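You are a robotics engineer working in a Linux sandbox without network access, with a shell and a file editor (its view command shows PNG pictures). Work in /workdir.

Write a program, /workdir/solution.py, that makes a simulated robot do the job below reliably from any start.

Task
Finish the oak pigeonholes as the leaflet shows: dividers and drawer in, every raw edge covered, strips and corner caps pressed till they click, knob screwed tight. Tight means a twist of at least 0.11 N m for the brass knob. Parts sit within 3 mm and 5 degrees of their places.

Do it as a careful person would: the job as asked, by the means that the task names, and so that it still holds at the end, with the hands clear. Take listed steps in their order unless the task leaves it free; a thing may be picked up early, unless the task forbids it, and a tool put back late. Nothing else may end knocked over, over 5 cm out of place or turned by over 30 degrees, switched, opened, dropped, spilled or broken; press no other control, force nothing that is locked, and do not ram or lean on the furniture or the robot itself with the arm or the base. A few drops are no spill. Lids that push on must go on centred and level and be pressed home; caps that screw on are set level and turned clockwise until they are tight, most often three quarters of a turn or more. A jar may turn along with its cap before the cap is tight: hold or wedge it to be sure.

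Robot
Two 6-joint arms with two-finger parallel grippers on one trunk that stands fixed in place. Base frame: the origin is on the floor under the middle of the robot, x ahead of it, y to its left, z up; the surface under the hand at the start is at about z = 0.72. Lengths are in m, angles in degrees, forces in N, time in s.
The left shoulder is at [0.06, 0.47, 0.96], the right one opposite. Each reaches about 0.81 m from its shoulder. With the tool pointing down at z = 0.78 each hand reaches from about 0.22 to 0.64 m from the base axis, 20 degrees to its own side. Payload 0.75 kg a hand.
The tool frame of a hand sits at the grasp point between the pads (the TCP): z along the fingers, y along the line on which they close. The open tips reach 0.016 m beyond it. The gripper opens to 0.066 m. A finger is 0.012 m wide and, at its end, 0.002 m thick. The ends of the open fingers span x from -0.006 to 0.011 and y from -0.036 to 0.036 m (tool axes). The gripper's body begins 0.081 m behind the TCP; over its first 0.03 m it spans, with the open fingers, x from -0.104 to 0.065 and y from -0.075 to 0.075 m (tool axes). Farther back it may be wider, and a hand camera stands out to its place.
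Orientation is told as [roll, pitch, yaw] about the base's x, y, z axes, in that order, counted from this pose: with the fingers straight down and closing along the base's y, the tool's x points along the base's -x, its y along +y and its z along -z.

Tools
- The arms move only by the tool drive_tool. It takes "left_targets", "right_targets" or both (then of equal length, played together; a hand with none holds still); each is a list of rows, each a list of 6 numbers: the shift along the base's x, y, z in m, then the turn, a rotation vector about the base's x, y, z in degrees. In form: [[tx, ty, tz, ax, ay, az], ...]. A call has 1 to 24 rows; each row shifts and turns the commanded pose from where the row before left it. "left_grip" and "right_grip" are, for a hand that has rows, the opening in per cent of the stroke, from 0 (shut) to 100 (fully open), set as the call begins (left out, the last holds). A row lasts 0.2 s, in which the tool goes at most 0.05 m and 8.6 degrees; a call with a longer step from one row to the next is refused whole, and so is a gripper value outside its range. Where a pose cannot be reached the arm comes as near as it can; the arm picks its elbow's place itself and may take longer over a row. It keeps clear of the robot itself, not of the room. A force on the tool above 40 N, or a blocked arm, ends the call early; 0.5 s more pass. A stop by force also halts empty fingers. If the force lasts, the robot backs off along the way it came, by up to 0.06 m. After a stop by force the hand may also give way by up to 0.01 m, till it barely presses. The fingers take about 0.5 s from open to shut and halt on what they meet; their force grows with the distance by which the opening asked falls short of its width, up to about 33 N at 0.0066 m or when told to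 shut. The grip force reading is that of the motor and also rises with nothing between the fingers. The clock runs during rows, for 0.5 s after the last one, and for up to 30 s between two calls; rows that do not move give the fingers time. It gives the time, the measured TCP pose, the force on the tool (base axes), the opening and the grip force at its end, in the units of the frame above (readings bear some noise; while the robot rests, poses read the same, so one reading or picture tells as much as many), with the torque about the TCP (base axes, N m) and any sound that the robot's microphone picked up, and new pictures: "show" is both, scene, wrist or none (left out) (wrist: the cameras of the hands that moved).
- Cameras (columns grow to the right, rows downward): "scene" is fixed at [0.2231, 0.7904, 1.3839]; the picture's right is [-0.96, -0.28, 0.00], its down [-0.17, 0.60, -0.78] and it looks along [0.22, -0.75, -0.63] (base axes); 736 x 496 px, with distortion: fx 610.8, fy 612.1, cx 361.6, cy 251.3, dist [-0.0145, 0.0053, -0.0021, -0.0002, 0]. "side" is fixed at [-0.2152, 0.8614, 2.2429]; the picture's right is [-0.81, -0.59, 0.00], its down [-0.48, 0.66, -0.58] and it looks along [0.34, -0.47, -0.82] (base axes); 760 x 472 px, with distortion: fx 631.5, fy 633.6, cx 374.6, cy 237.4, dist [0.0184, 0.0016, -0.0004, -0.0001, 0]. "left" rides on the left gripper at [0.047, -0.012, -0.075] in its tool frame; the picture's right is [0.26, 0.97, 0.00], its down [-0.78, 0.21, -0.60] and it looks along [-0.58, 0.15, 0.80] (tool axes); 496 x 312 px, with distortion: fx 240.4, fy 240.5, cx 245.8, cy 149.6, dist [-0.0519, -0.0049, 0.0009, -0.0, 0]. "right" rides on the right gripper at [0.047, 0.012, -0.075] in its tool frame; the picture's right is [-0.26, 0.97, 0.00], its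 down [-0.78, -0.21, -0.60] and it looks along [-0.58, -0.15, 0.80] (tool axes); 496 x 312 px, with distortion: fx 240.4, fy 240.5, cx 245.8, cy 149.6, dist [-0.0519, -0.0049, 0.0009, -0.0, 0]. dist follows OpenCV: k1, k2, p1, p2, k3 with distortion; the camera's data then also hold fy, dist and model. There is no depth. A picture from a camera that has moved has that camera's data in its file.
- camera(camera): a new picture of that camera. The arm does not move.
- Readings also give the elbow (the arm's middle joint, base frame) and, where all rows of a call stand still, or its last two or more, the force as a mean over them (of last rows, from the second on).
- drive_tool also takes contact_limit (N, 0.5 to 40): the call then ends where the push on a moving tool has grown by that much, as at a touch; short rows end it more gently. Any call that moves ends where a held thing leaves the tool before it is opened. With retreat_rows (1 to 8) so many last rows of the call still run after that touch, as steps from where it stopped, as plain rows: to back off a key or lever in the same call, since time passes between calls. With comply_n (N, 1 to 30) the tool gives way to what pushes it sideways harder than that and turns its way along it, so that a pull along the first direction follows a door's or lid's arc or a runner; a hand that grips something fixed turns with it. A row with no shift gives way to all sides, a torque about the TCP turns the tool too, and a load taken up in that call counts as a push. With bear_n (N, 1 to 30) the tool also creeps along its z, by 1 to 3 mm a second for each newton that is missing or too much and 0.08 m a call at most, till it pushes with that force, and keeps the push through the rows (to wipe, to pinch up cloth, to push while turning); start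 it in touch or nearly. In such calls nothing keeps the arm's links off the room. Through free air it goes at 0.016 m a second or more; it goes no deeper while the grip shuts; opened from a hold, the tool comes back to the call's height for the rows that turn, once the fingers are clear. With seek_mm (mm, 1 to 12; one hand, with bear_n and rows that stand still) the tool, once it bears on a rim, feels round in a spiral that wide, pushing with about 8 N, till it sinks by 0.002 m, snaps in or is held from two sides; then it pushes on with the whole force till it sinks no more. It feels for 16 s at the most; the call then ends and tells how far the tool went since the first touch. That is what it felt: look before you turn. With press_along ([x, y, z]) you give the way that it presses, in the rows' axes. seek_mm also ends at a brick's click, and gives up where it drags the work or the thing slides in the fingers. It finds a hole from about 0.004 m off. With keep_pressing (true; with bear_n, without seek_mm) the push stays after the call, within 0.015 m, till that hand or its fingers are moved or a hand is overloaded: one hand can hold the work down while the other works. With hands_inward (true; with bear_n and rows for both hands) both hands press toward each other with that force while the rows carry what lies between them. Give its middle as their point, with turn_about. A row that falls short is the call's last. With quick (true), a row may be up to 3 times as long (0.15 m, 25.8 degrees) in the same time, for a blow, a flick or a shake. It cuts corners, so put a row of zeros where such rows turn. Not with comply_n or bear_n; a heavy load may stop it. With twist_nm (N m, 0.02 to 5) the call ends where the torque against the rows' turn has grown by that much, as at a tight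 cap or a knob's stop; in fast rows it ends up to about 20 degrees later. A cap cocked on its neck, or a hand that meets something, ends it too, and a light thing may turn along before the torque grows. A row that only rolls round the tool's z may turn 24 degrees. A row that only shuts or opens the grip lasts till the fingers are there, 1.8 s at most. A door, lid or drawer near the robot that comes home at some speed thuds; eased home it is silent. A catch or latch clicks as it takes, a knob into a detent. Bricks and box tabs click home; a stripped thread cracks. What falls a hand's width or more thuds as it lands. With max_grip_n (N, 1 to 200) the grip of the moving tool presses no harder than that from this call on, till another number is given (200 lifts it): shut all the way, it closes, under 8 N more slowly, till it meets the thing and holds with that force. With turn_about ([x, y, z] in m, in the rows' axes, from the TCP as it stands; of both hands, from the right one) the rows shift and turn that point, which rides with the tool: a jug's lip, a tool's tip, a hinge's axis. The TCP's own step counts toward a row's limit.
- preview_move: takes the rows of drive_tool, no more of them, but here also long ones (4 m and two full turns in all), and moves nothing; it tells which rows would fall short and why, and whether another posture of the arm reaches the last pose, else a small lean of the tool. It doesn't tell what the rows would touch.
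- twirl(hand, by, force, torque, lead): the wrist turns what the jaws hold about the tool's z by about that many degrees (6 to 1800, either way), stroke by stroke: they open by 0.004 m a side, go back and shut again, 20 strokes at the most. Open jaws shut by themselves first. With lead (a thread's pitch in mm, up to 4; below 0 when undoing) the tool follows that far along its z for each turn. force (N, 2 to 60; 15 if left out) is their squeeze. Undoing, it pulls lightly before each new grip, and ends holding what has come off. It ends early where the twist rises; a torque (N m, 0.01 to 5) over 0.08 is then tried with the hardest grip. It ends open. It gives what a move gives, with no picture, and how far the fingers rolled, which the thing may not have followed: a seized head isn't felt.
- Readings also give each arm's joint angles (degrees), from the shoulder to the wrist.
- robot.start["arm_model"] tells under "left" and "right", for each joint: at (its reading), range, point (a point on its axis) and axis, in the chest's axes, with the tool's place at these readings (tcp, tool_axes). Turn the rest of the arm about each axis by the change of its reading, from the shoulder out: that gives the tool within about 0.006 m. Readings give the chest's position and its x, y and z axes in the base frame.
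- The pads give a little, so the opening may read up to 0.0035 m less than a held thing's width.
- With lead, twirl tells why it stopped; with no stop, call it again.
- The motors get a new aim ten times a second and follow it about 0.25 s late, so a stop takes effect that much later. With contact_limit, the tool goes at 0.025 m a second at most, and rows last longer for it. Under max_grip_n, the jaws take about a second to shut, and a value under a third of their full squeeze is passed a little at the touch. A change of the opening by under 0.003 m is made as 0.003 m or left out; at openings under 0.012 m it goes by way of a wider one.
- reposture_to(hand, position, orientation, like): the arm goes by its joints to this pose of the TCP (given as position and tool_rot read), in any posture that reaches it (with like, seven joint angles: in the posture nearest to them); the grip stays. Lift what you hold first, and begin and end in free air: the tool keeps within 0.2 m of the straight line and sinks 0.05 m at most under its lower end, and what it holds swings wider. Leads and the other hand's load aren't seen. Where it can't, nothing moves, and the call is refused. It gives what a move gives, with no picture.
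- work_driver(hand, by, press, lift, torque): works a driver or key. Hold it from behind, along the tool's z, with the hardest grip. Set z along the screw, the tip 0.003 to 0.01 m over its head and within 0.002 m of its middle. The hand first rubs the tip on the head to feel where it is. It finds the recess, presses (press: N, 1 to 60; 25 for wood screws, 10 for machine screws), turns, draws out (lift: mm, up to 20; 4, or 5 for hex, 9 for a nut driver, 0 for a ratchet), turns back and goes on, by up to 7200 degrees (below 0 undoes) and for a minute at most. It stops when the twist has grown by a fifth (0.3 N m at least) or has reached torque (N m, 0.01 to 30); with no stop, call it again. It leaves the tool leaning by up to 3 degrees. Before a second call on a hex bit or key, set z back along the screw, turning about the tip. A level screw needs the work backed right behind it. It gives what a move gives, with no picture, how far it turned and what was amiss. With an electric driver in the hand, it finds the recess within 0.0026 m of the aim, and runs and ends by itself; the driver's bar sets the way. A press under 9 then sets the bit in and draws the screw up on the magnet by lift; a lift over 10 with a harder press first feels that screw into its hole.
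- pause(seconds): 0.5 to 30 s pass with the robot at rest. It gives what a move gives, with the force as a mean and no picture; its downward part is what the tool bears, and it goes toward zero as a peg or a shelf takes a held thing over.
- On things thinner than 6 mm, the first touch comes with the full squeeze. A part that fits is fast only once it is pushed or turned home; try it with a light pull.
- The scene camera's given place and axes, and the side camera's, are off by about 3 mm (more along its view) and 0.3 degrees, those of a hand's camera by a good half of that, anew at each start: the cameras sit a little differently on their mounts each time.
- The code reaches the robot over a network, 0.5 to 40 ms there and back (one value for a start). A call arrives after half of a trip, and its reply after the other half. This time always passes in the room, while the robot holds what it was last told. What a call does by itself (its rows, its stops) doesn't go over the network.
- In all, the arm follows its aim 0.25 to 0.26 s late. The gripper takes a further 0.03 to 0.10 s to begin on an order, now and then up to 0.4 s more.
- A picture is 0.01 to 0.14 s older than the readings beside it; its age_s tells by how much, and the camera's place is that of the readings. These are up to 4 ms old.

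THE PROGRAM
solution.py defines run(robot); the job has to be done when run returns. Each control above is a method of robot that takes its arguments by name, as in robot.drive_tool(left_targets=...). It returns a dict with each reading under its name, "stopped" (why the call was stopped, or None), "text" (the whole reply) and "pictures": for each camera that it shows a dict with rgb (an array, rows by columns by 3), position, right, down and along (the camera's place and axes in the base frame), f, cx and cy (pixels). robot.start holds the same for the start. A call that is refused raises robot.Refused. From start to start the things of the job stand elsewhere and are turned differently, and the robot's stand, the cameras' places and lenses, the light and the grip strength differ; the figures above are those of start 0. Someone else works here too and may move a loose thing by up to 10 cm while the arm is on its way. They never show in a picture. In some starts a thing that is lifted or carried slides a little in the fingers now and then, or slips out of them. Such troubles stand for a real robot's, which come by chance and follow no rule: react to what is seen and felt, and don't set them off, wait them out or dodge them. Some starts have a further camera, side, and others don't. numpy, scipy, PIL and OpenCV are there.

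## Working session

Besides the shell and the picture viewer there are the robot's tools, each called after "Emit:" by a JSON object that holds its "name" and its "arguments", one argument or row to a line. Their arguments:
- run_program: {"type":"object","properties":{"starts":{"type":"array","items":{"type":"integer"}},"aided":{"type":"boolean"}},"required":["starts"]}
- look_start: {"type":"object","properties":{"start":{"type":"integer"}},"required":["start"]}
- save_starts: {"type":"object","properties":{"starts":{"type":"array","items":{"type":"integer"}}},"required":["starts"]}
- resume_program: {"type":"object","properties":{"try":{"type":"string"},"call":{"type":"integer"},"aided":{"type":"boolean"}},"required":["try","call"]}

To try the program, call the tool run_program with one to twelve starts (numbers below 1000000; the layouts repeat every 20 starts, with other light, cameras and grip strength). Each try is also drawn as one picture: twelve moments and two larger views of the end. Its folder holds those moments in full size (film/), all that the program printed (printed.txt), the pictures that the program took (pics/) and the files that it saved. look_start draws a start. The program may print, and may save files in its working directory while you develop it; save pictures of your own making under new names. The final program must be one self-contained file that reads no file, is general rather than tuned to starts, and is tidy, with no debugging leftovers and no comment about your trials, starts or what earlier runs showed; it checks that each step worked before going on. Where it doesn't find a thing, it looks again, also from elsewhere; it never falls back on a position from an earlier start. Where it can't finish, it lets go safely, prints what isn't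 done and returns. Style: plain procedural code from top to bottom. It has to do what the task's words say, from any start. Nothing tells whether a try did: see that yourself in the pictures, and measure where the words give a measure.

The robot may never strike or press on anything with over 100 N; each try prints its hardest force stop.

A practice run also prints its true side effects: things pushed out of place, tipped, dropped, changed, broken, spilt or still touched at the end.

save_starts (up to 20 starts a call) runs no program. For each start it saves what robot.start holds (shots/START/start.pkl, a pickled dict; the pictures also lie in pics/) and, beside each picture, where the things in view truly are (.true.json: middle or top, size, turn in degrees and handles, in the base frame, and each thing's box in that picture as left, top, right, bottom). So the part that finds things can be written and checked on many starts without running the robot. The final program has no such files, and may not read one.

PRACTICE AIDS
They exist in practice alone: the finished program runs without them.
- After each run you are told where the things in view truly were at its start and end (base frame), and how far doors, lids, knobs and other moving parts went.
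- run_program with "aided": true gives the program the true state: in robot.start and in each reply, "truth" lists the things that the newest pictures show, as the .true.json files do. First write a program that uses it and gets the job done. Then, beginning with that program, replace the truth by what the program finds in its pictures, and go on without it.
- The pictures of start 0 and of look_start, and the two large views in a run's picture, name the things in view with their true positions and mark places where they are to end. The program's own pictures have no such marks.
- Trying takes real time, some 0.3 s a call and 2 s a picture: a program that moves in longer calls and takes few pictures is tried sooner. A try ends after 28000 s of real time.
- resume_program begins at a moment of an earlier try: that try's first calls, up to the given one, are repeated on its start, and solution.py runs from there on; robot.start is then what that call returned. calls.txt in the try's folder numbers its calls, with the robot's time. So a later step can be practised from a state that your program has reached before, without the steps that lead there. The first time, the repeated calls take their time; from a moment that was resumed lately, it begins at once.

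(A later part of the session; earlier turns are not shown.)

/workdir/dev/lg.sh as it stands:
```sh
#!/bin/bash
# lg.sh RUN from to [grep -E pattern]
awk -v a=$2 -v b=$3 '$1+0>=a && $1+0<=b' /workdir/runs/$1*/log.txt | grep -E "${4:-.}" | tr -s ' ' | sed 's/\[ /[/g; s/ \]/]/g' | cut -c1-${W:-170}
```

```bash
cd /workdir; for s in 35 36 37 38 39 40 41; do echo == $s; W=130 dev/lg.sh 029_start$s 1 140 'PLAN|level|entered|guide' | awk '/PLAN/{print; next} /level/{on=1} /PLAN middle/{exit} on' | awk '/PLAN middle/{exit} {print}' | grep -vE ' (1\.|0\.) 1\.\]' | awk '{ if ($2=="guide") { split($0,a,"\\] \\["); split(a[2],b," "); if (b[3]>-30) print } else print }' ; done
```

```text
== 35
10 PLAN left upright ('left', 36, 0, 20, 0, 0, [392, 558]) True
28 level left upright 7.36 of 5
29 guide [-1.13 -0.1 -11.5 0. 0. 0.15] [-0.71 -0.02 -13.82 0.25 0.44 -0.39] [-2.0, -0.2, 0.3]
30 entered left upright 14.39 of 11
31 guide [-0.68 -0.34 -20.39 0. 0. -0.03] [0.04 -0.62 -19.4 -0.23 0.06 0.] [0.3, -0.4, -0.2]
32 guide [-0.43 0.37 -25.31 0. 0. -0.02] [-0.1 0.05 -24.82 -0.34 0.08 -0.09] [-1.0, 0.4, 0.1]
39 PLAN right upright ('left', 36, 0, 5, 0, 180, [459, 543]) False
55 PLAN right upright ('right', 36, 180, 10, 0, 180, [488, 561]) True
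74 guide [0. 0.2 -5. 0. 0.] [-0.46 2.64 -7.29 0.26 -0.27 -0.24] [-5.8, -8.2, -0.8]
74 level right upright 6.84 of 5
75 guide [0.04 -1.2 -11.5 0. 0. 0.14] [-1.34 0.46 -10.54 0.06 0.22 0.01] [0.0, -0.5, 3.5]
76 entered right upright 4.8 of 11
77 guide [0. 0. 15.] [-0.15 -1.35 14.53 -0.33 -0.2 0.08] [6.9, 8.4, -2.4]
85 guide [0. 0.2 -5. 0. 0.] [-1.43 4.01 -7.09 -0.29 -0.28 -0.4] [-5.5, -6.9, 0.4]
85 level right upright 6.62 of 5
86 guide [0.62 -1.2 -11.5 0. 0. 0.24] [-2.46 3.12 -12.28 -0.1 -0.18 -0.33] [-0.2, -2.5, 2.6]
87 entered right upright -0.13 of 11
88 guide [0. 0. 15.] [-0.27 0.17 14.06 -0.47 -0.38 -0.2] [5.5, 7.9, -1.5]
96 guide [0. 0.2 -5. 0. 0.] [1.31 1.13 -8.95 0.33 -0.24 -0.09] [-5.4, -6.5, -1.8]
96 level right upright 8.55 of 5
97 guide [-0.99 -0.96 -11.5 0. 0. 0.06] [0.98 -0.38 -13.95 0.52 -0.14 0.15] [-1.2, -2.0, 0.7]
98 entered right upright 13.14 of 11
99 guide [-0.12 -0.19 -19.14 0. 0. 0.16] [-0.33 0.28 -18.33 -0.11 0.42 0.03] [1.4, 1.1, 0.3]
100 guide [0.5 -0.18 -23.62 0. 0. 0.08] [0.16 0.51 -23.66 -0.02 0.31 0.21] [1.1, 0.7, 1.0]
101 guide [0.48 -0.4 -29.13 0. 0. -0.08] [-0.61 0.36 -28.77 0.07 0.31 0.1] [-0.3, 0.6, 2.0]
== 36
10 PLAN left upright ('left', 36, 0, 20, 0, 0, [379, 554]) True
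28 level left upright 7.29 of 5
29 guide [-0.9 -1.2 -11.5 0. 0. -0.3] [-0.84 0.17 -14.35 0.28 0.36 0.06] [-2.6, 4.4, -0.8]
30 entered left upright 14.29 of 11
31 guide [-0.77 -0.46 -20.29 0. 0. -0.3] [-0.67 -1.02 -16.65 0.13 -0.13 0.03] [-0.9, -1.0, 6.8]
32 guide [-0.75 1.63 -12.43 0. 0. -0.2] [-1. -0.12 -15.96 0.03 0.18 -0.11] [0.9, -3.0, -9.7]
33 guide [-0.75 1.63 -22.43 0. 0. -0.2] [-1.01 -0.54 -17.17 -0.07 -0.33 -0.13] [-0.9, -4.0, 8.9]
34 guide [-0.77 -0.2 -12.61 0. 0. -0.04] [-0.59 -0.47 -10.46 0.2 -0.11 -0.14] [0.0, -0.2, -4.5]
35 guide [-0.77 -0.2 -22.61 0. 0. -0.04] [0.51 -0.57 -15.99 -0.25 -0.53 0.1] [-1.2, -0.8, 8.8]
36 guide [0.31 2.85 -11.1 0. 0. -0.08] [-0.22 1.53 -6.91 -0.46 -0.2 -0.09] [4.5, -8.3, -3.5]
37 guide [0.31 2.85 -21.1 0. 0. -0.08] [-0.14 1.57 -18.67 -0.35 -0.22 0.17] [-1.3, 0.7, 0.3]
38 guide [0.3 1.08 -24.29 0. 0. -0.15] [-0.78 0.98 -23.82 -0.07 0.07 0.28] [-5.2, 7.3, -1.4]
39 guide [-0.34 0.11 -29.7 0. 0. -0.26] [-0.26 0.19 -28.91 -0.07 0.17 0.18] [-5.2, 6.1, -0.6]
46 PLAN right upright ('left', 36, 0, 0, 0, 180, [464, 556]) False
63 PLAN right upright ('right', 36, 180, 10, 0, 180, [487, 558]) True
83 guide [0. 0.2 -5. 0. 0.] [2.43 0.45 -6.14 0.04 -0.45 0.08] [-5.5, -6.6, -1.0]
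83 level right upright 5.37 of 5
84 guide [-1.2 -0.31 -11.37 0. 0. -0.05] [0.61 -0.46 -12.67 -0.06 -0.25 -0.02] [0.2, 0.5, 3.2]
85 entered right upright 1.98 of 11
86 guide [0. 0. 15.] [2.71 -2.09 15.05 -0.24 -0.09 0.43] [5.9, 5.7, -2.5]
94 guide [0. 0.2 -5. 0. 0.] [0.94 1.88 -7.56 -0.23 -0.3 -0.08] [-3.3, -6.2, -1.2]
94 level right upright 7.05 of 5
95 guide [-0.83 -0.92 -11.5 0. 0. 0.05] [0.69 1.22 -13.86 0.15 -0.17 0.18] [-0.4, -0.9, -0.2]
96 entered right upright 13.83 of 11
97 guide [-0.55 -0.33 -19.83 0. 0. 0.15] [0.46 -0.15 -19.33 -0.25 0.01 0.18] [0.1, 0.2, 0.3]
98 guide [-0.59 0.12 -25.31 0. 0. -0.02] [0.41 0.8 -25.14 -0.23 -0.18 -0.02] [-0.3, -0.6, -0.7]
== 37
10 PLAN left upright ('left', 36, 0, 20, 0, 0, [383, 556]) True
29 level left upright 7.17 of 5
30 guide [-0.45 -1.1 -11.5 0. 0. -0.28] [-0.17 -0.25 -13.3 0.13 0.28 -0.02] [-3.4, 6.5, 1.5]
31 entered left upright 13.9 of 11
32 guide [-0.82 -0.07 -19.9 0. 0. -0.3] [-0.62 -0.15 -16.4 0.02 0.07 0.05] [-1.0, -0.7, 7.3]
33 guide [-0.92 1.43 -12.29 0. 0. -0.21] [-0.64 0.03 -16.1 0.02 0.37 -0.25] [2.0, -3.3, -10.1]
34 guide [-0.92 1.43 -22.29 0. 0. -0.21] [-0.51 -0.33 -16.8 -0.08 0.07 -0.18] [-2.1, -2.3, 10.3]
35 guide [-0.92 -0.28 -12.68 0. 0. -0.02] [0.7 -0.95 -9.7 0.29 -0.23 -0.36] [-1.8, 2.3, -5.0]
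36 guide [-0.92 -0.28 -22.68 0. 0. -0.02] [1.44 -1.07 -16.29 -0.18 -0.53 -0.01] [-0.8, -0.8, 9.6]
37 guide [0.78 3.03 -11.4 0. 0. -0.] [0.71 0.99 -13.58 -0.09 -0.23 -0.28] [6.3, -10.3, -5.1]
38 guide [0.78 3.03 -21.4 0. 0. -0.] [-1.05 1.72 -19.06 -0.46 -0.13 -0.3] [0.2, -1.0, -0.1]
39 guide [-0.05 1.2 -24.84 0. 0. 0.18] [0.17 0.95 -25.06 -0.09 -0.03 -0.16] [-5.4, 7.2, -1.9]
46 PLAN right upright ('left', 36, 0, 5, 0, 180, [452, 542]) False
63 PLAN right upright ('right', 36, 180, 10, 0, 180, [484, 556]) True
83 guide [0. 0.2 -5. 0. 0.] [0.73 1.06 -8.29 0.24 -0.62 -0.03] [-5.8, -6.9, -2.1]
83 level right upright 7.24 of 5
84 guide [-0.98 -0.84 -11.5 0. 0. 0.02] [0.38 -0.68 -13.37 0.33 -0.22 0.28] [1.9, -0.6, 1.2]
85 entered right upright 13.67 of 11
86 guide [-0.27 0.16 -19.67 0. 0. 0.09] [0.36 -0.37 -18.46 0.16 -0.22 0.06] [0.8, 0.0, 1.9]
87 guide [-0.57 0.18 -24.08 0. 0. 0.02] [0.34 -0.56 -23.66 0.16 -0.33 0.18] [0.5, 0.4, 0.9]
88 guide [-0.83 0.3 -29.1 0. 0. -0.1] [-0.48 -0.56 -28.43 0.15 0.17 0.11] [1.3, 0.3, 1.1]
== 38
10 PLAN left upright ('left', 36, 0, 20, 0, 0, [390, 562]) True
29 level left upright 5.47 of 5
30 guide [0.76 -0.67 -11.47 0. 0. -0.04] [0.76 -0.97 -10.08 -0.1 -0.29 -0.28] [-0.8, -0.2, 3.6]
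31 entered left upright 3.2 of 11
32 guide [0. 0. 15.] [1.46 1.25 13.64 0.3 -0.19 0.13] [-6.5, 8.7, -2.4]
40 guide [0. 0.2 -5. 0. 0.] [-0.85 0.39 -6.6 -0.02 0.06 0.08] [-4.5, 7.8, -1.7]
40 level left upright 6.5 of 5
41 guide [-0.56 -0.22 -11.5 0. 0. -0.05] [-0.53 0.04 -13.03 0.18 0.15 0.04] [-1.6, 3.4, 0.5]
42 entered left upright 13.58 of 11
43 guide [-0.51 -0.19 -19.58 0. 0. -0.01] [-0.14 -0.9 -17.51 0.01 0.14 -0.18] [0.3, -0.2, 0.0]
44 guide [-0.5 0.42 -23.28 0. 0. 0.1] [-0.08 -0.58 -22.3 0.01 0.03 -0.25] [0.4, -0.7, 0.8]
45 guide [-0.38 0.59 -28.24 0. 0. 0.21] [0.45 -0.73 -27.38 -0.09 -0.16 -0.14] [1.6, -0.9, 0.1]
56 PLAN right upright ('left', 36, 0, 5, 0, 180, [458, 546]) False
73 PLAN right upright ('right', 36, 180, 10, 0, 180, [485, 557]) True
93 guide [0. 0.2 -5. 0. 0.] [1.1 1.09 -8.32 0.09 -0.53 0.05] [-4.3, -5.9, -2.3]
93 level right upright 7.43 of 5
94 guide [-1.12 -0.74 -11.5 0. 0. -0.03] [0.71 0.21 -14.41 0.29 -0.53 0.23] [-1.2, -1.3, 0.2]
95 entered right upright 14.34 of 11
96 guide [-0.54 -0.47 -20.34 0. 0. 0.27] [0.43 0.31 -19.99 -0.13 -0.17 0.39] [-0.6, 0.1, 0.3]
97 guide [-0.74 -0.35 -25.7 0. 0. -0.07] [0.34 0.18 -25.68 -0.13 -0.17 0.3] [0.9, 0.7, -0.2]
== 39
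10 PLAN left upright ('left', 36, 0, 20, 0, 0, [386, 560]) True
28 level left upright 8.36 of 5
29 guide [-0.68 -0.72 -11.5 0. 0. -0.18] [-0.63 0.24 -14.7 0.37 0.39 -0.] [-3.2, 5.3, 0.8]
30 entered left upright 14.76 of 11
31 guide [-0.74 -0.58 -20.76 0. 0. -0.22] [-0.76 -0.44 -16.29 0.07 0.07 0.22] [-2.6, 2.9, 7.1]
32 guide [-0.96 1.25 -12.17 0. 0. -0.26] [-0.97 -0.6 -16.03 0.06 0.34 -0.2] [2.0, -6.1, -7.6]
33 guide [-0.96 1.25 -22.17 0. 0. -0.26] [-0.93 -0.68 -16.99 0.05 -0.25 -0.04] [-3.3, -1.1, 11.6]
34 guide [-0.92 -0.28 -12.58 0. 0. -0.13] [-0.29 -1.19 -11.67 0.2 -0.07 -0.55] [0.1, 1.6, -5.0]
35 guide [-0.92 -0.28 -22.58 0. 0. -0.13] [0.82 -1.07 -16.18 -0.17 -0.55 -0.2] [-2.6, 1.5, 7.0]
36 guide [0.42 3.03 -11.25 0. 0. 0.04] [-0.03 0.06 -15.64 -0.34 -0.34 -0.07] [9.6, -14.7, -8.1]
37 guide [0.42 3.03 -21.25 0. 0. 0.04] [-1.32 1.47 -20.43 -0.35 -0.37 -0.3] [2.1, -2.0, 0.8]
38 guide [-0.22 1.2 -25.8 0. 0. 0.2] [-1. 0.17 -26.67 0.15 -0.07 0.06] [-6.0, 9.3, -0.6]
45 PLAN right upright ('left', 36, 0, 5, 0, 180, [455, 546]) False
62 PLAN right upright ('right', 36, 180, 10, 0, 180, [484, 556]) True
82 guide [0. 0.2 -5. 0. 0.] [1.15 0.74 -7.25 0.16 -0.31 0.07] [-5.0, -6.4, -2.2]
82 level right upright 6.72 of 5
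83 guide [-0.97 -0.58 -11.5 0. 0. -0.04] [0.72 0.22 -13.83 0.36 -0.41 0.13] [-0.1, -0.8, 0.3]
84 entered right upright 13.57 of 11
85 guide [-0.67 -0.72 -19.57 0. 0. 0.18] [-0.49 0.02 -19.1 -0.02 0.03 0.13] [-0.3, -1.3, 0.9]
86 guide [-0.08 -0.43 -25.04 0. 0. 0.03] [-0.5 0.11 -24.08 0.08 0.04 0.22] [0.4, -0.9, 0.5]
== 40
10 PLAN left upright ('left', 36, 0, 20, 0, 0, [385, 556]) True
28 level left upright 6.8 of 5
29 guide [-0.64 -0.48 -11.5 0. 0. 0.01] [-0.5 0.55 -14.36 0.4 0.47 0.28] [-1.1, 1.1, 0.1]
30 entered left upright 14.88 of 11
31 guide [-0.61 -0.61 -20.88 0. 0. -0.3] [-0.84 -0.69 -16.14 -0.03 0.01 -0.23] [-3.1, 0.4, 5.8]
32 guide [-0.88 1.47 -12.13 0. 0. -0.04] [-0.91 0.15 -15.79 -0.03 0.41 -0.22] [3.8, -6.3, -9.0]
33 guide [-0.88 1.47 -22.13 0. 0. -0.04] [-0.42 0.15 -19.53 -0.23 -0.19 -0.13] [0.4, -1.5, 0.6]
34 guide [-0.61 1. -25.21 0. 0. 0.05] [0.27 0.33 -23.13 -0.23 -0.18 -0.24] [1.1, -0.8, 0.3]
35 guide [-0.05 0.6 -28.83 0. 0. 0.18] [0.2 -0.29 -27.02 -0.15 -0.09 0.19] [0.7, -0.1, 1.1]
43 PLAN right upright ('left', 36, 0, 0, 0, 180, [470, 558]) False
60 PLAN right upright ('right', 36, 180, 15, 0, 180, [475, 552]) True
79 guide [0. 0.2 -5. 0. 0.] [0.72 1.68 -8.23 -0.02 -0.26 -0.15] [-4.5, -6.5, -1.6]
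79 level right upright 7.79 of 5
80 guide [-0.66 -0.99 -11.5 0. 0. 0.09] [0.06 0.14 -13.31 0.17 -0.05 0.11] [1.1, 0.6, 0.7]
81 entered right upright 13.43 of 11
82 guide [-0.05 -0.05 -19.43 0. 0. 0.11] [-0.15 -0.51 -19.62 0.04 -0.05 -0.] [0.6, -0.6, 1.6]
83 guide [0.02 0.24 -25.53 0. 0. 0.07] [-0.18 -0.51 -25.03 0.12 0.04 -0.02] [0.9, 0.0, 1.3]
== 41
10 PLAN left upright ('left', 36, 0, 20, 0, 0, [381, 553]) True
29 level left upright 6.88 of 5
30 guide [-1.01 -0.72 -11.5 0. 0. -0.26] [-0.46 0.76 -14.31 -0.04 0.67 0.09] [-0.1, 0.3, 0.1]
31 entered left upright 15.12 of 11
32 guide [-0.6 -0.31 -21.12 0. 0. -0.21] [-0.91 0.58 -16.27 -0.45 0.1 -0.02] [-9.4, 9.1, 3.6]
33 guide [-0.99 1.26 -12.11 0. 0. -0.11] [-0.53 0.63 -10.45 -0.17 0.29 0.13] [-1.6, 0.2, -5.1]
34 guide [-0.99 1.26 -22.11 0. 0. -0.11] [1.54 0.56 -20.46 -0.44 0.02 -0.24] [0.4, -1.8, 1.0]
35 guide [0.31 0.81 -26.44 0. 0. 0.07] [0.07 0.56 -26.65 -0.46 0.11 -0.07] [0.3, -0.4, 0.7]
42 PLAN right upright ('left', 36, 0, 0, 0, 180, [466, 555]) False
59 PLAN right upright ('right', 36, 180, 10, 0, 180, [487, 561]) True
78 guide [0. 0.2 -5. 0. 0.] [1.02 0.81 -8.67 -0.02 -0.54 0.05] [-4.8, -6.9, -1.5]
78 level right upright 7.75 of 5
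79 guide [-1.09 -0.47 -11.5 0. 0. -0.03] [1.33 0.29 -13.89 -0.22 -0.16 0.29] [0.8, 0.2, 0.6]
80 entered right upright 13.68 of 11
81 guide [-0.54 -0.08 -19.68 0. 0. 0.03] [0.2 0.35 -19.75 -0.21 0.09 0.19] [0.7, -0.1, 0.9]
82 guide [-0.37 -0.08 -25.6 0. 0. -0.1] [0.24 0.43 -25.44 -0.23 0.08 0.06] [1.1, 0.5, 0.4]
```

```bash
cd /workdir; W=150 dev/lg.sh 029_start36 118 215 'PLAN|grip|level|entered|guide|SLID|\*\*\*|CHECK|held' | head -60
```

```text
120 held [-0.7 -0.03 0.25 -0.5 0.08 0.73] 19 135 | far [-1.05 0.02 0.17 0.19 0.95 0.54] 23 133 
122 held [-0.2 -0.05 0.1 -0.45 0.09 0.08] 17 135 | far [-0.35 -0.04 1.98 0.02 1.28 0.79] 28 134 
124 guide [-2.5 -3. -2.5 1. 1.] [-1.23 -24.72 7.88 20.74 -5.77 0.99] [-0.7, 2.6, 10.4]
125 guide [1.2 -3. -2.5 1. 1.] [-3.65 -25.89 7.05 20.9 -5.79 0.56] [3.5, -7.2, 3.5]
126 guide [1.2 -3. -3. 0. 1.] [0.53 -24.09 7.46 20.73 -1.13 0.16] [-6.5, 8.9, 10.3]
127 guide [0.8 0.8 -3.5 0. 1.] [0.14 -25.27 6.73 20.95 -0.96 0.53] [4.1, -3.2, 4.4]
128 guide [0. 0.2 -5. 0. 0.] [-4.76 8.98 5.34 0.69 -0.67 0.64] [-5.1, 8.7, 9.0]
128 level middle divider -5.84 of 5
129 guide [0. 0. 15.] [-2.92 4.32 16.31 0.06 0.45 0.15] [-1.9, 2.7, -3.5]
131 held [-0.01 0.12 -0.1 0.39 0.2 -0.47] 14 131 | far [3.68 0.01 9.68 -0.52 0.74 -0.39] 40 106 
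133 guide [-3.7 -3.6 -2.5 1. 1.] [-2.42 -25.12 0.03 19.94 -4.75 0.96] [0.0, -0.6, 4.5]
134 guide [1.2 -3.6 -2.5 1. 1.] [-8.41 -24.97 -1.13 19.71 -4.97 0.81] [3.3, -7.3, -0.3]
135 guide [1.2 -3.6 -3. 0. 1.] [-2.65 -22.34 1.65 20.15 -0.28 0.52] [-5.1, 9.1, 8.1]
136 guide [0.8 0.8 -3.5 0. 1.] [-2.34 -23.87 1.34 20.21 -0.58 1.04] [5.0, -3.9, 1.8]
137 guide [0. 0.2 -5. 0. 0.] [-1.77 5.46 5.54 0.48 -0.77 0.6] [-4.3, 7.8, 7.4]
137 level middle divider -6.12 of 5
138 guide [0. 0. 15.] [-3.64 4.51 15.51 -0.24 0.45 0.57] [0.6, 0.9, -3.6]
140 held [-0.2 0.1 -0.01 0.44 0.13 -0.41] 13 131 | far [3.64 0.02 9.12 -0.62 0.72 -0.5] 39 105 
142 guide [-1.7 -2.2 -2.5 1. 1.] [-4.51 -27.12 -1.19 20.08 -5.11 0.77] [0.3, 0.0, 4.1]
143 guide [1.2 -2.2 -2.5 1. 1.] [-8.46 -25.17 -2.2 20.16 -4.66 1.] [3.6, -6.4, -1.7]
144 guide [1.2 -2.2 -3. 0. 1.] [-3.36 -23.46 0.4 20.44 -0.35 0.3] [-3.6, 8.0, 6.5]
145 guide [0.8 0.8 -3.5 0. 1.] [-3.18 -24.29 0.4 20.43 -0.4 0.95] [5.2, -4.0, 0.5]
146 guide [0. 0.2 -5. 0. 0.] [-2.39 5.98 4.8 0.58 -0.47 0.51] [-5.7, 9.2, 7.7]
146 level middle divider -5.15 of 5
147 guide [0. 0. 15.] [-3.42 4.16 14.28 -0.25 0.55 0.34] [-0.3, -0.5, -2.7]
149 held [-0.04 0.06 -0.03 -1.78 0.65 0.97] 22 125 | far [3.52 0.06 8.92 -0.68 0.43 -0.6] 39 109 
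151 guide [-4. -2.2 -2.5 1. 1.] [-2.98 -26.83 -1.22 19.91 -4.61 0.86] [-0.1, 1.4, 3.9]
152 guide [1.2 -2.2 -2.5 1. 1.] [-8.94 -26.06 -2.9 20.31 -4.4 0.67] [4.0, -6.0, -1.9]
153 guide [1.2 -2.2 -3. 0. 1.] [-3.43 -23.72 -0.28 20.5 -0.13 0.25] [-5.2, 8.9, 5.6]
154 guide [0.8 0.8 -3.5 0. 1.] [-3.34 -24.22 -0.43 20.75 -0.43 0.43] [5.5, -4.4, 2.5]
155 guide [0. 0.2 -5. 0. 0.] [-2.06 4.8 4.41 1.06 -0.58 0.18] [-4.9, 8.0, 7.9]
155 level middle divider -4.85 of 5
156 guide [0. 0. 15.] [-3.48 3.23 13.72 0.05 0.44 0.04] [0.2, -0.1, -3.3]
158 held [0.07 0.05 -0.04 -1.65 0.49 0.83] 18 123 | far [3.59 0.06 8.54 -0.74 1. -0.72] 39 106 
160 guide [-1.5 -4.2 -2.5 1. 1.] [-6.07 -24.31 -1.29 20.24 -4.63 1.04] [0.3, -1.1, 0.6]
161 guide [1.2 -4.2 -2.5 1. 1.] [-9.2 -24.2 -1.32 19.86 -4.6 0.97] [4.0, -6.1, -1.7]
162 guide [1.2 -4.2 -3. 0. 1.] [-4.21 -22.05 -0.61 20.19 0.07 0.53] [-6.3, 10.0, 5.5]
163 guide [0.8 0.8 -3.5 0. 1.] [-2.22 -25.72 -0.02 20.36 -0.16 0.45] [5.8, -4.8, 0.4]
164 guide [0. 0.2 -5. 0. 0.] [-0.65 3.13 4.69 0.85 -0.75 0.42] [-5.8, 7.8, 6.4]
164 level middle divider -5.26 of 5
165 guide [0. 0. 15.] [-2.22 2.48 14.67 0.12 0.46 0.18] [-0.4, -0.3, -3.6]
167 held [0.04 0.09 -0.03 -1.78 0.46 0.8] 18 120 | far [3.81 0.12 8.14 -0.84 1.56 -0.61] 33 101 
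169 guide [-5. -4.5 -2.5 1. 1.] [-2.42 -23.79 -1.42 19.91 -5.03 1.15] [0.7, -0.5, 2.8]
170 guide [1.2 -4.5 -2.5 1. 1.] [-8.86 -23.91 -1.7 20.33 -4.72 0.95] [4.2, -7.1, -2.1]
171 guide [1.2 -4.5 -3. 0. 1.] [-3.63 -22.75 -0.38 20.5 0.04 0.3] [-5.7, 9.1, 5.5]
172 guide [0.8 0.8 -3.5 0. 1.] [-3.21 -25.89 -0.52 20.73 -0.42 0.62] [4.9, -5.3, 1.8]
173 guide [0. 0.2 -5. 0. 0.] [-2.03 3.93 4.37 0.57 -0.69 0.39] [-6.7, 8.3, 7.6]
173 level middle divider -4.88 of 5
174 guide [0. 0. 15.] [-3.79 4. 14.77 0.22 0.24 0.71] [-0.6, 0.0, -3.1]
176 held [0.03 0.14 -0.06 -2.06 0.36 0.9] 20 118 | far [3.38 0.06 8.91 -0.7 0.09 -0.83] 42 108 
178 guide [-2.5 -3. -2.5 1. 1.] [-5.12 -25.19 -2.56 20.42 -4.66 0.71] [0.3, -1.3, 2.0]
179 guide [1.2 -3. -2.5 1. 1.] [-9.21 -24.75 -3.39 20.09 -4.44 1.02] [4.0, -6.8, -2.0]
180 guide [1.2 -3. -3. 0. 1.] [-4.6 -22.74 -0.98 20.36 -0.14 0.33] [-3.9, 9.4, 4.7]
181 guide [0.8 0.8 -3.5 0. 1.] [-3.88 -24.18 -1.13 20.63 -0.32 1.01] [5.9, -4.7, 1.4]
182 guide [0. 0.2 -5. 0. 0.] [-2.09 4.25 3.81 0.57 -0.58 0.41] [-7.1, 8.9, 7.8]
182 level middle divider -4.24 of 5
183 guide [0. 0. 15.] [-4.02 3.53 14.44 0.12 0.44 0.48] [0.3, 0.3, -2.9]
185 held [-0.16 0.16 0.06 -2. 0.24 0.8] 17 120 | far [3.51 0.04 8.62 -0.72 0.25 -0.76] 39 105 
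187 guide [-3.5 -1.5 -2.5 1. 1.] [-3.74 -27.75 -1.99 20.05 -4.7 0.6] [1.5, 0.0, 1.6]
188 guide [1.2 -1.5 -2.5 1. 1.] [-9.91 -26.57 -2.83 20.16 -4.7 1.17] [3.8, -7.1, -2.5]
```

```bash
cd /workdir; cat src/e_track.py; W=150 dev/lg.sh 029_start36 104 124 
```

```text
# ---------------------------------------------------------------- where the hands really are

BASE, OFFSETS, MOUNT, LOCAL = (slice(i, i + 6) for i in range(0, 24, 6))
LOCAL_SPREAD = spread(0.6, 0.6, 0.6, 0.14, 0.14, 0.14)
SLACKER = spread(1.6, 1, 2, 0.8, 4, 1.2)
FINGER_HULLS = [np.array([(-1.5, 0, 16), (8.3, 0, 16), (8.3, 2, 16), (-1.5, 2, 16), (-28, 7, -60), (-28, 30, -60),
                          (22, 6, -50), (22, 30, -50)], float),
                np.array([(x, y, z) for x, z in ((20, -44), (31, -52), (31, -66), (0, -66)) for y in (7, 30)], float)]
FINGER_LINES = np.array([[(-2.64, 0.22, 12), (-19.39, 4.78, -35)], [(9.03, 3.45, 12), (18.52, 23.6, -35)]])
TIP, TIP_EDGE = np.array([3.4, 0.0, 15.8]), np.array([8.5, 0.0, 15.8])


def new_arm(start, hand):
    """An arm's readings, and the errors that lie between them and its true pose in the kit's frame."""
    geometry, tool = arm_geometry(start, hand), read_tool(start, hand)
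    joints = inverse(geometry, tool, np.array(start[hand + "_joint angles"])[JOINTS])[0]
    cov = spread(6, 6, 6, 0.4, 0.4, 0.4, 0.5, 0.7, 0.9, 2, 2, 1.5, 1.2, 1.2, 1.8, 0.2, 0.2, 0.2, 0, 0, 0, 0, 0, 0)
    cov[LOCAL, LOCAL] = LOCAL_SPREAD
    return {"hand": hand, "geometry": geometry, "joints": joints, "width": start[hand + "_grip_width"] * 1000,
            "base": pose(), "offsets": np.zeros(6), "local": np.zeros(6), "cov": cov,
            "mount": inv(tool) @ read_picture(start["pictures"][hand])["stated"],
            "aim": forward(geometry, joints + droop(geometry, joints))[0], "slack": np.zeros(6),
            "target": None, "force": np.zeros(3), "held": None, "grasp": pose(), "grasped": pose(), "play": None}


def tool_pose(arm):
    return arm["base"] @ forward(arm["geometry"], arm["joints"] + arm["offsets"])[0] @ from_step(arm["local"])


def joints_for(arm, target, near):
    """The joint readings at which the tool truly has this pose, and by how much they miss it."""
    wanted = inv(arm["base"]) @ target @ inv(from_step(arm["local"]))
    joints, miss = inverse(arm["geometry"], wanted, near + arm["offsets"])
    return joints - arm["offsets"], miss


def take_readings(cell, reply):
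    """Follows both arms to their new readings; what was learnt for one spot fades as a hand leaves it."""
    cell["reply"] = reply
    cell["heard"] += str(reply.get("heard") or "")
    for hand, arm in cell["arms"].items():
        tool = read_tool(reply, hand)
        moved = gap(tool, forward(arm["geometry"], arm["joints"])[0])
        kept = np.exp(-np.linalg.norm(moved[:3]) / 250 - np.linalg.norm(moved[3:]) / 60 - 0.01)
        arm["joints"] = inverse(arm["geometry"], tool, np.array(reply[hand + "_joint angles"])[JOINTS])[0]
        arm["width"] = reply[hand + "_grip_width"] * 1000
        arm["local"] *= kept
        arm["cov"][LOCAL] *= kept
        arm["cov"][:, LOCAL] *= kept
        arm["cov"][LOCAL, LOCAL] += (1 - kept ** 2) * LOCAL_SPREAD
        if arm["held"]:
            place_body(cell, arm["held"], tool_pose(arm) @ arm["grasp"])


def place_body(cell, name, T):
    cell["bodies"][name] = (cell["bodies"][name][0], T)


def camera_errors(arm):
    """How each of the arm's errors moves its camera, as a step in the camera's frame."""
    T, J, _ = forward(arm["geometry"], arm["joints"] + arm["offsets"])
    from_tool = step_map(inv(arm["mount"]))
    in_tool = np.r_[T[:3, :3].T @ J[:3], T[:3, :3].T @ J[3:]]
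    return np.c_[step_map(inv(tool_pose(arm) @ arm["mount"])), from_tool @ in_tool, np.eye(6), from_tool]


def correct_arm(arm, H, step, info):
    """Spreads a measured step over the arm's errors (a Kalman update)."""
    cov, prior = arm["cov"], H @ arm["cov"] @ H.T
    info = np.linalg.solve(np.eye(6) + info @ spread(0.15, 0.15, 0.15, 0.05, 0.05, 0.05), info)
    change = cov @ H.T @ np.linalg.solve(prior, step)
    cov -= cov @ H.T @ np.linalg.solve(np.eye(6) + info @ prior, info) @ H @ cov
    arm["cov"] = (cov + cov.T) / 2
    arm["base"] = from_step(change[BASE]) @ arm["base"]
    arm["offsets"] += change[OFFSETS]
    arm["mount"] = arm["mount"] @ from_step(change[MOUNT])
    arm["local"] += change[LOCAL]


def finger_points(arm, points, side):
    """Points of one finger in the camera's frame."""
    return apply(inv(arm["mount"]), (points + (0, arm["width"] / 2, 0)) * (1, side, 1))


def hand_view(arm, picture):
    """A hand camera's picture with its own fingers masked."""
    view = read_picture(picture)
    fingers = np.zeros(view["robot"].shape, np.uint8)
    for side in (-1, 1):
        for hull in FINGER_HULLS:
            mixes = np.linspace(hull[:, None], hull[None], 5).reshape(-1, 3)
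            pixels = project(view, finger_points(arm, mixes, side))
            cv2.fillConvexPoly(fingers, cv2.convexHull(np.round(pixels).astype(np.int32)), 1)
    view["robot"] = np.maximum(view["robot"], cv2.dilate(fingers, np.ones((3, 3), np.uint8)))
    return view


def calibrate_mount(arm, picture):
    """Finds how the camera sits on the hand from the outline of the fingers."""
    view = read_picture(picture)
    view["robot"][:] = 0
    for reach, tries in ((14, 60), (4, 0)):
        points, normals = [], []
        for side in (-1, 1):
            middle = project(view, finger_points(arm, FINGER_LINES.mean((0, 1)), side))
            for ends in FINGER_LINES:
                line = finger_points(arm, np.linspace(*ends, 30), side)
                pixels = project(view, line)
                normal = np.gradient(pixels, axis=0)[:, ::-1] * (1, -1)
                normal *= np.sign(normal[15] @ (pixels[15] - middle)) / np.hypot(*normal.T)[:, None]
                points.append(line)
                normals.append(normal)
        points = np.concatenate(points)
        edges = {"point": points, "pixel": project(view, points), "normal": np.concatenate(normals),
                 "before": np.full(len(points), ROBOT), "after": np.full(len(points), TABLE)}
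        offsets, scores, _ = edge_candidates(view, edges, reach, 3)
        step, info = solve_edges(-edge_jacobian(view, edges, pose()), offsets, scores, np.zeros(6),
                                 arm["cov"][MOUNT, MOUNT], tries)
        arm["mount"] = arm["mount"] @ from_step(step)
    correct_arm(arm, np.eye(24)[MOUNT], np.zeros(6), info / 4)


def locate_hand(cell, arm, view, wanted):
    """Corrects the arm's pose from a picture of things whose poses are known; tells whether they fitted."""
    H = camera_errors(arm)
    camera = tool_pose(arm) @ arm["mount"]
    step, info, fitted, shown = match(view, cell["bodies"], camera, wanted, camera, H @ arm["cov"] @ H.T, "camera")
    good = fitted > max(30, 0.45 * shown)
    if good:
        correct_arm(arm, H, step, info)
    NOTE("hand", arm["hand"], step, fitted, shown, "" if good else "BAD")
    return good


def locate_held(cell, arm, view):
    """Corrects where the held part sits in the fingers; tells whether it has slid."""
    tool, name = tool_pose(arm), arm["held"]
    place_body(cell, name, tool @ arm["grasped"])
    scene = view, cell["bodies"], tool @ arm["mount"], [name], tool @ pose(*TIP)
    step, _, fitted, shown = match(*scene, arm["play"], "bodies")
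    fall = np.r_[tool[2, :3] * (4, 0, 4), 0, 0, 0]
    far_step, _, far_fitted, far_shown = match(*scene, np.outer(fall, fall) + arm["play"] * SLACKER, "bodies")
    slid = far_fitted > max(fitted + 22, 0.5 * far_shown)
    NOTE("held", step, fitted, shown, "| far", far_step, far_fitted, far_shown, "SLID" if slid else "")
    if slid or fitted > 0.35 * shown:
        arm["grasp"] = pose(*TIP) @ from_step(far_step if slid else step) @ pose(*-TIP) @ arm["grasped"]
    if slid:
        arm["grasped"] = arm["grasp"]
    place_body(cell, name, tool @ arm["grasp"])
    return slid
104 guide [0.01 -1.63 -84.5 0. 0. 0.11] [0.22 0.36 -84.09 -0.08 -0.08 0.03] [0.8, -2.6, 0.3]
105 guide [0. 0. -84.] [0.25 0.47 -84.6 -0.37 0.11 -0.09] [1.6, 1.1, 6.6]
106 guide [0. 0. -84.] [0.25 0.48 -84.6 -0.36 0.11 -0.19] [3.3, 4.7, 4.1]
108 move right [-1.4 0.06 2.42 0.26 -0.21 0.06]
108 == CHECK right upright clock 169.1 real 252 cpu 11
108 PLAN middle divider ('left', 36, 0, 20, 0, 180, [464, 558]) True
109 move right [0.63 -0.4 0.94 0.22 -0.02 -0.16]
110 move left [1.24 -0.59 1.67 -0.17 -0.44 -0.13]
111 hand left [-0.15 -0.17 -0.26 -0.01 0.07 0.01] 178 192 
111 see middle divider [0.01 0.01 -0.02 -0.01 -0. 0.01] 92 98
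111 see drawer [0. 0. 0. 0. 0. 0.] 0 0
112 move left [0.76 -0.29 -0.06 0.02 -0.16 -0.]
113 hand left [-0.03 0.18 -0. -0.02 0.05 0.03] 199 228 
113 see middle divider [0.03 0.02 -0.04 -0.02 -0.02 0.03] 109 126
113 see drawer [0. 0. 0. 0. 0. 0.] 0 0
114 move left [-0.52 0.62 -0.03 0.18 0.09 -0.12]
115 hand left [-0.06 -0.27 0.38 -0.01 0.05 -0.07] 124 167 
116 move left [-0.62 0.96 -0.95 0.25 0.07 -0.]
117 grip middle divider 11.1 [-0.22 0.65 -1.06 0.06 -0.03 0.02]
118 move left [-0.11 1.35 -1.1 -0.15 0.34 0.21]
119 move left [-2.17 -0.75 -1.28 0.19 0.47 -0.19]
120 hand left [0.23 0.01 0.39 -0.06 -0.11 0.01] 405 414 
120 held [-0.7 -0.03 0.25 -0.5 0.08 0.73] 19 135 | far [-1.05 0.02 0.17 0.19 0.95 0.54] 23 133 
121 move left [1.26 -0.82 1.59 -0.2 -0.03 0.1]
122 hand left [0.13 -0.17 -0. -0.06 -0.03 0.] 436 444 
122 held [-0.2 -0.05 0.1 -0.45 0.09 0.08] 17 135 | far [-0.35 -0.04 1.98 0.02 1.28 0.79] 28 134 
123 move left [1.39 -1.03 2.52 -0.43 -0.1 0.24]
124 guide [-2.5 -3. -2.5 1. 1.] [-1.23 -24.72 7.88 20.74 -5.77 0.99] [-0.7, 2.6, 10.4]
```

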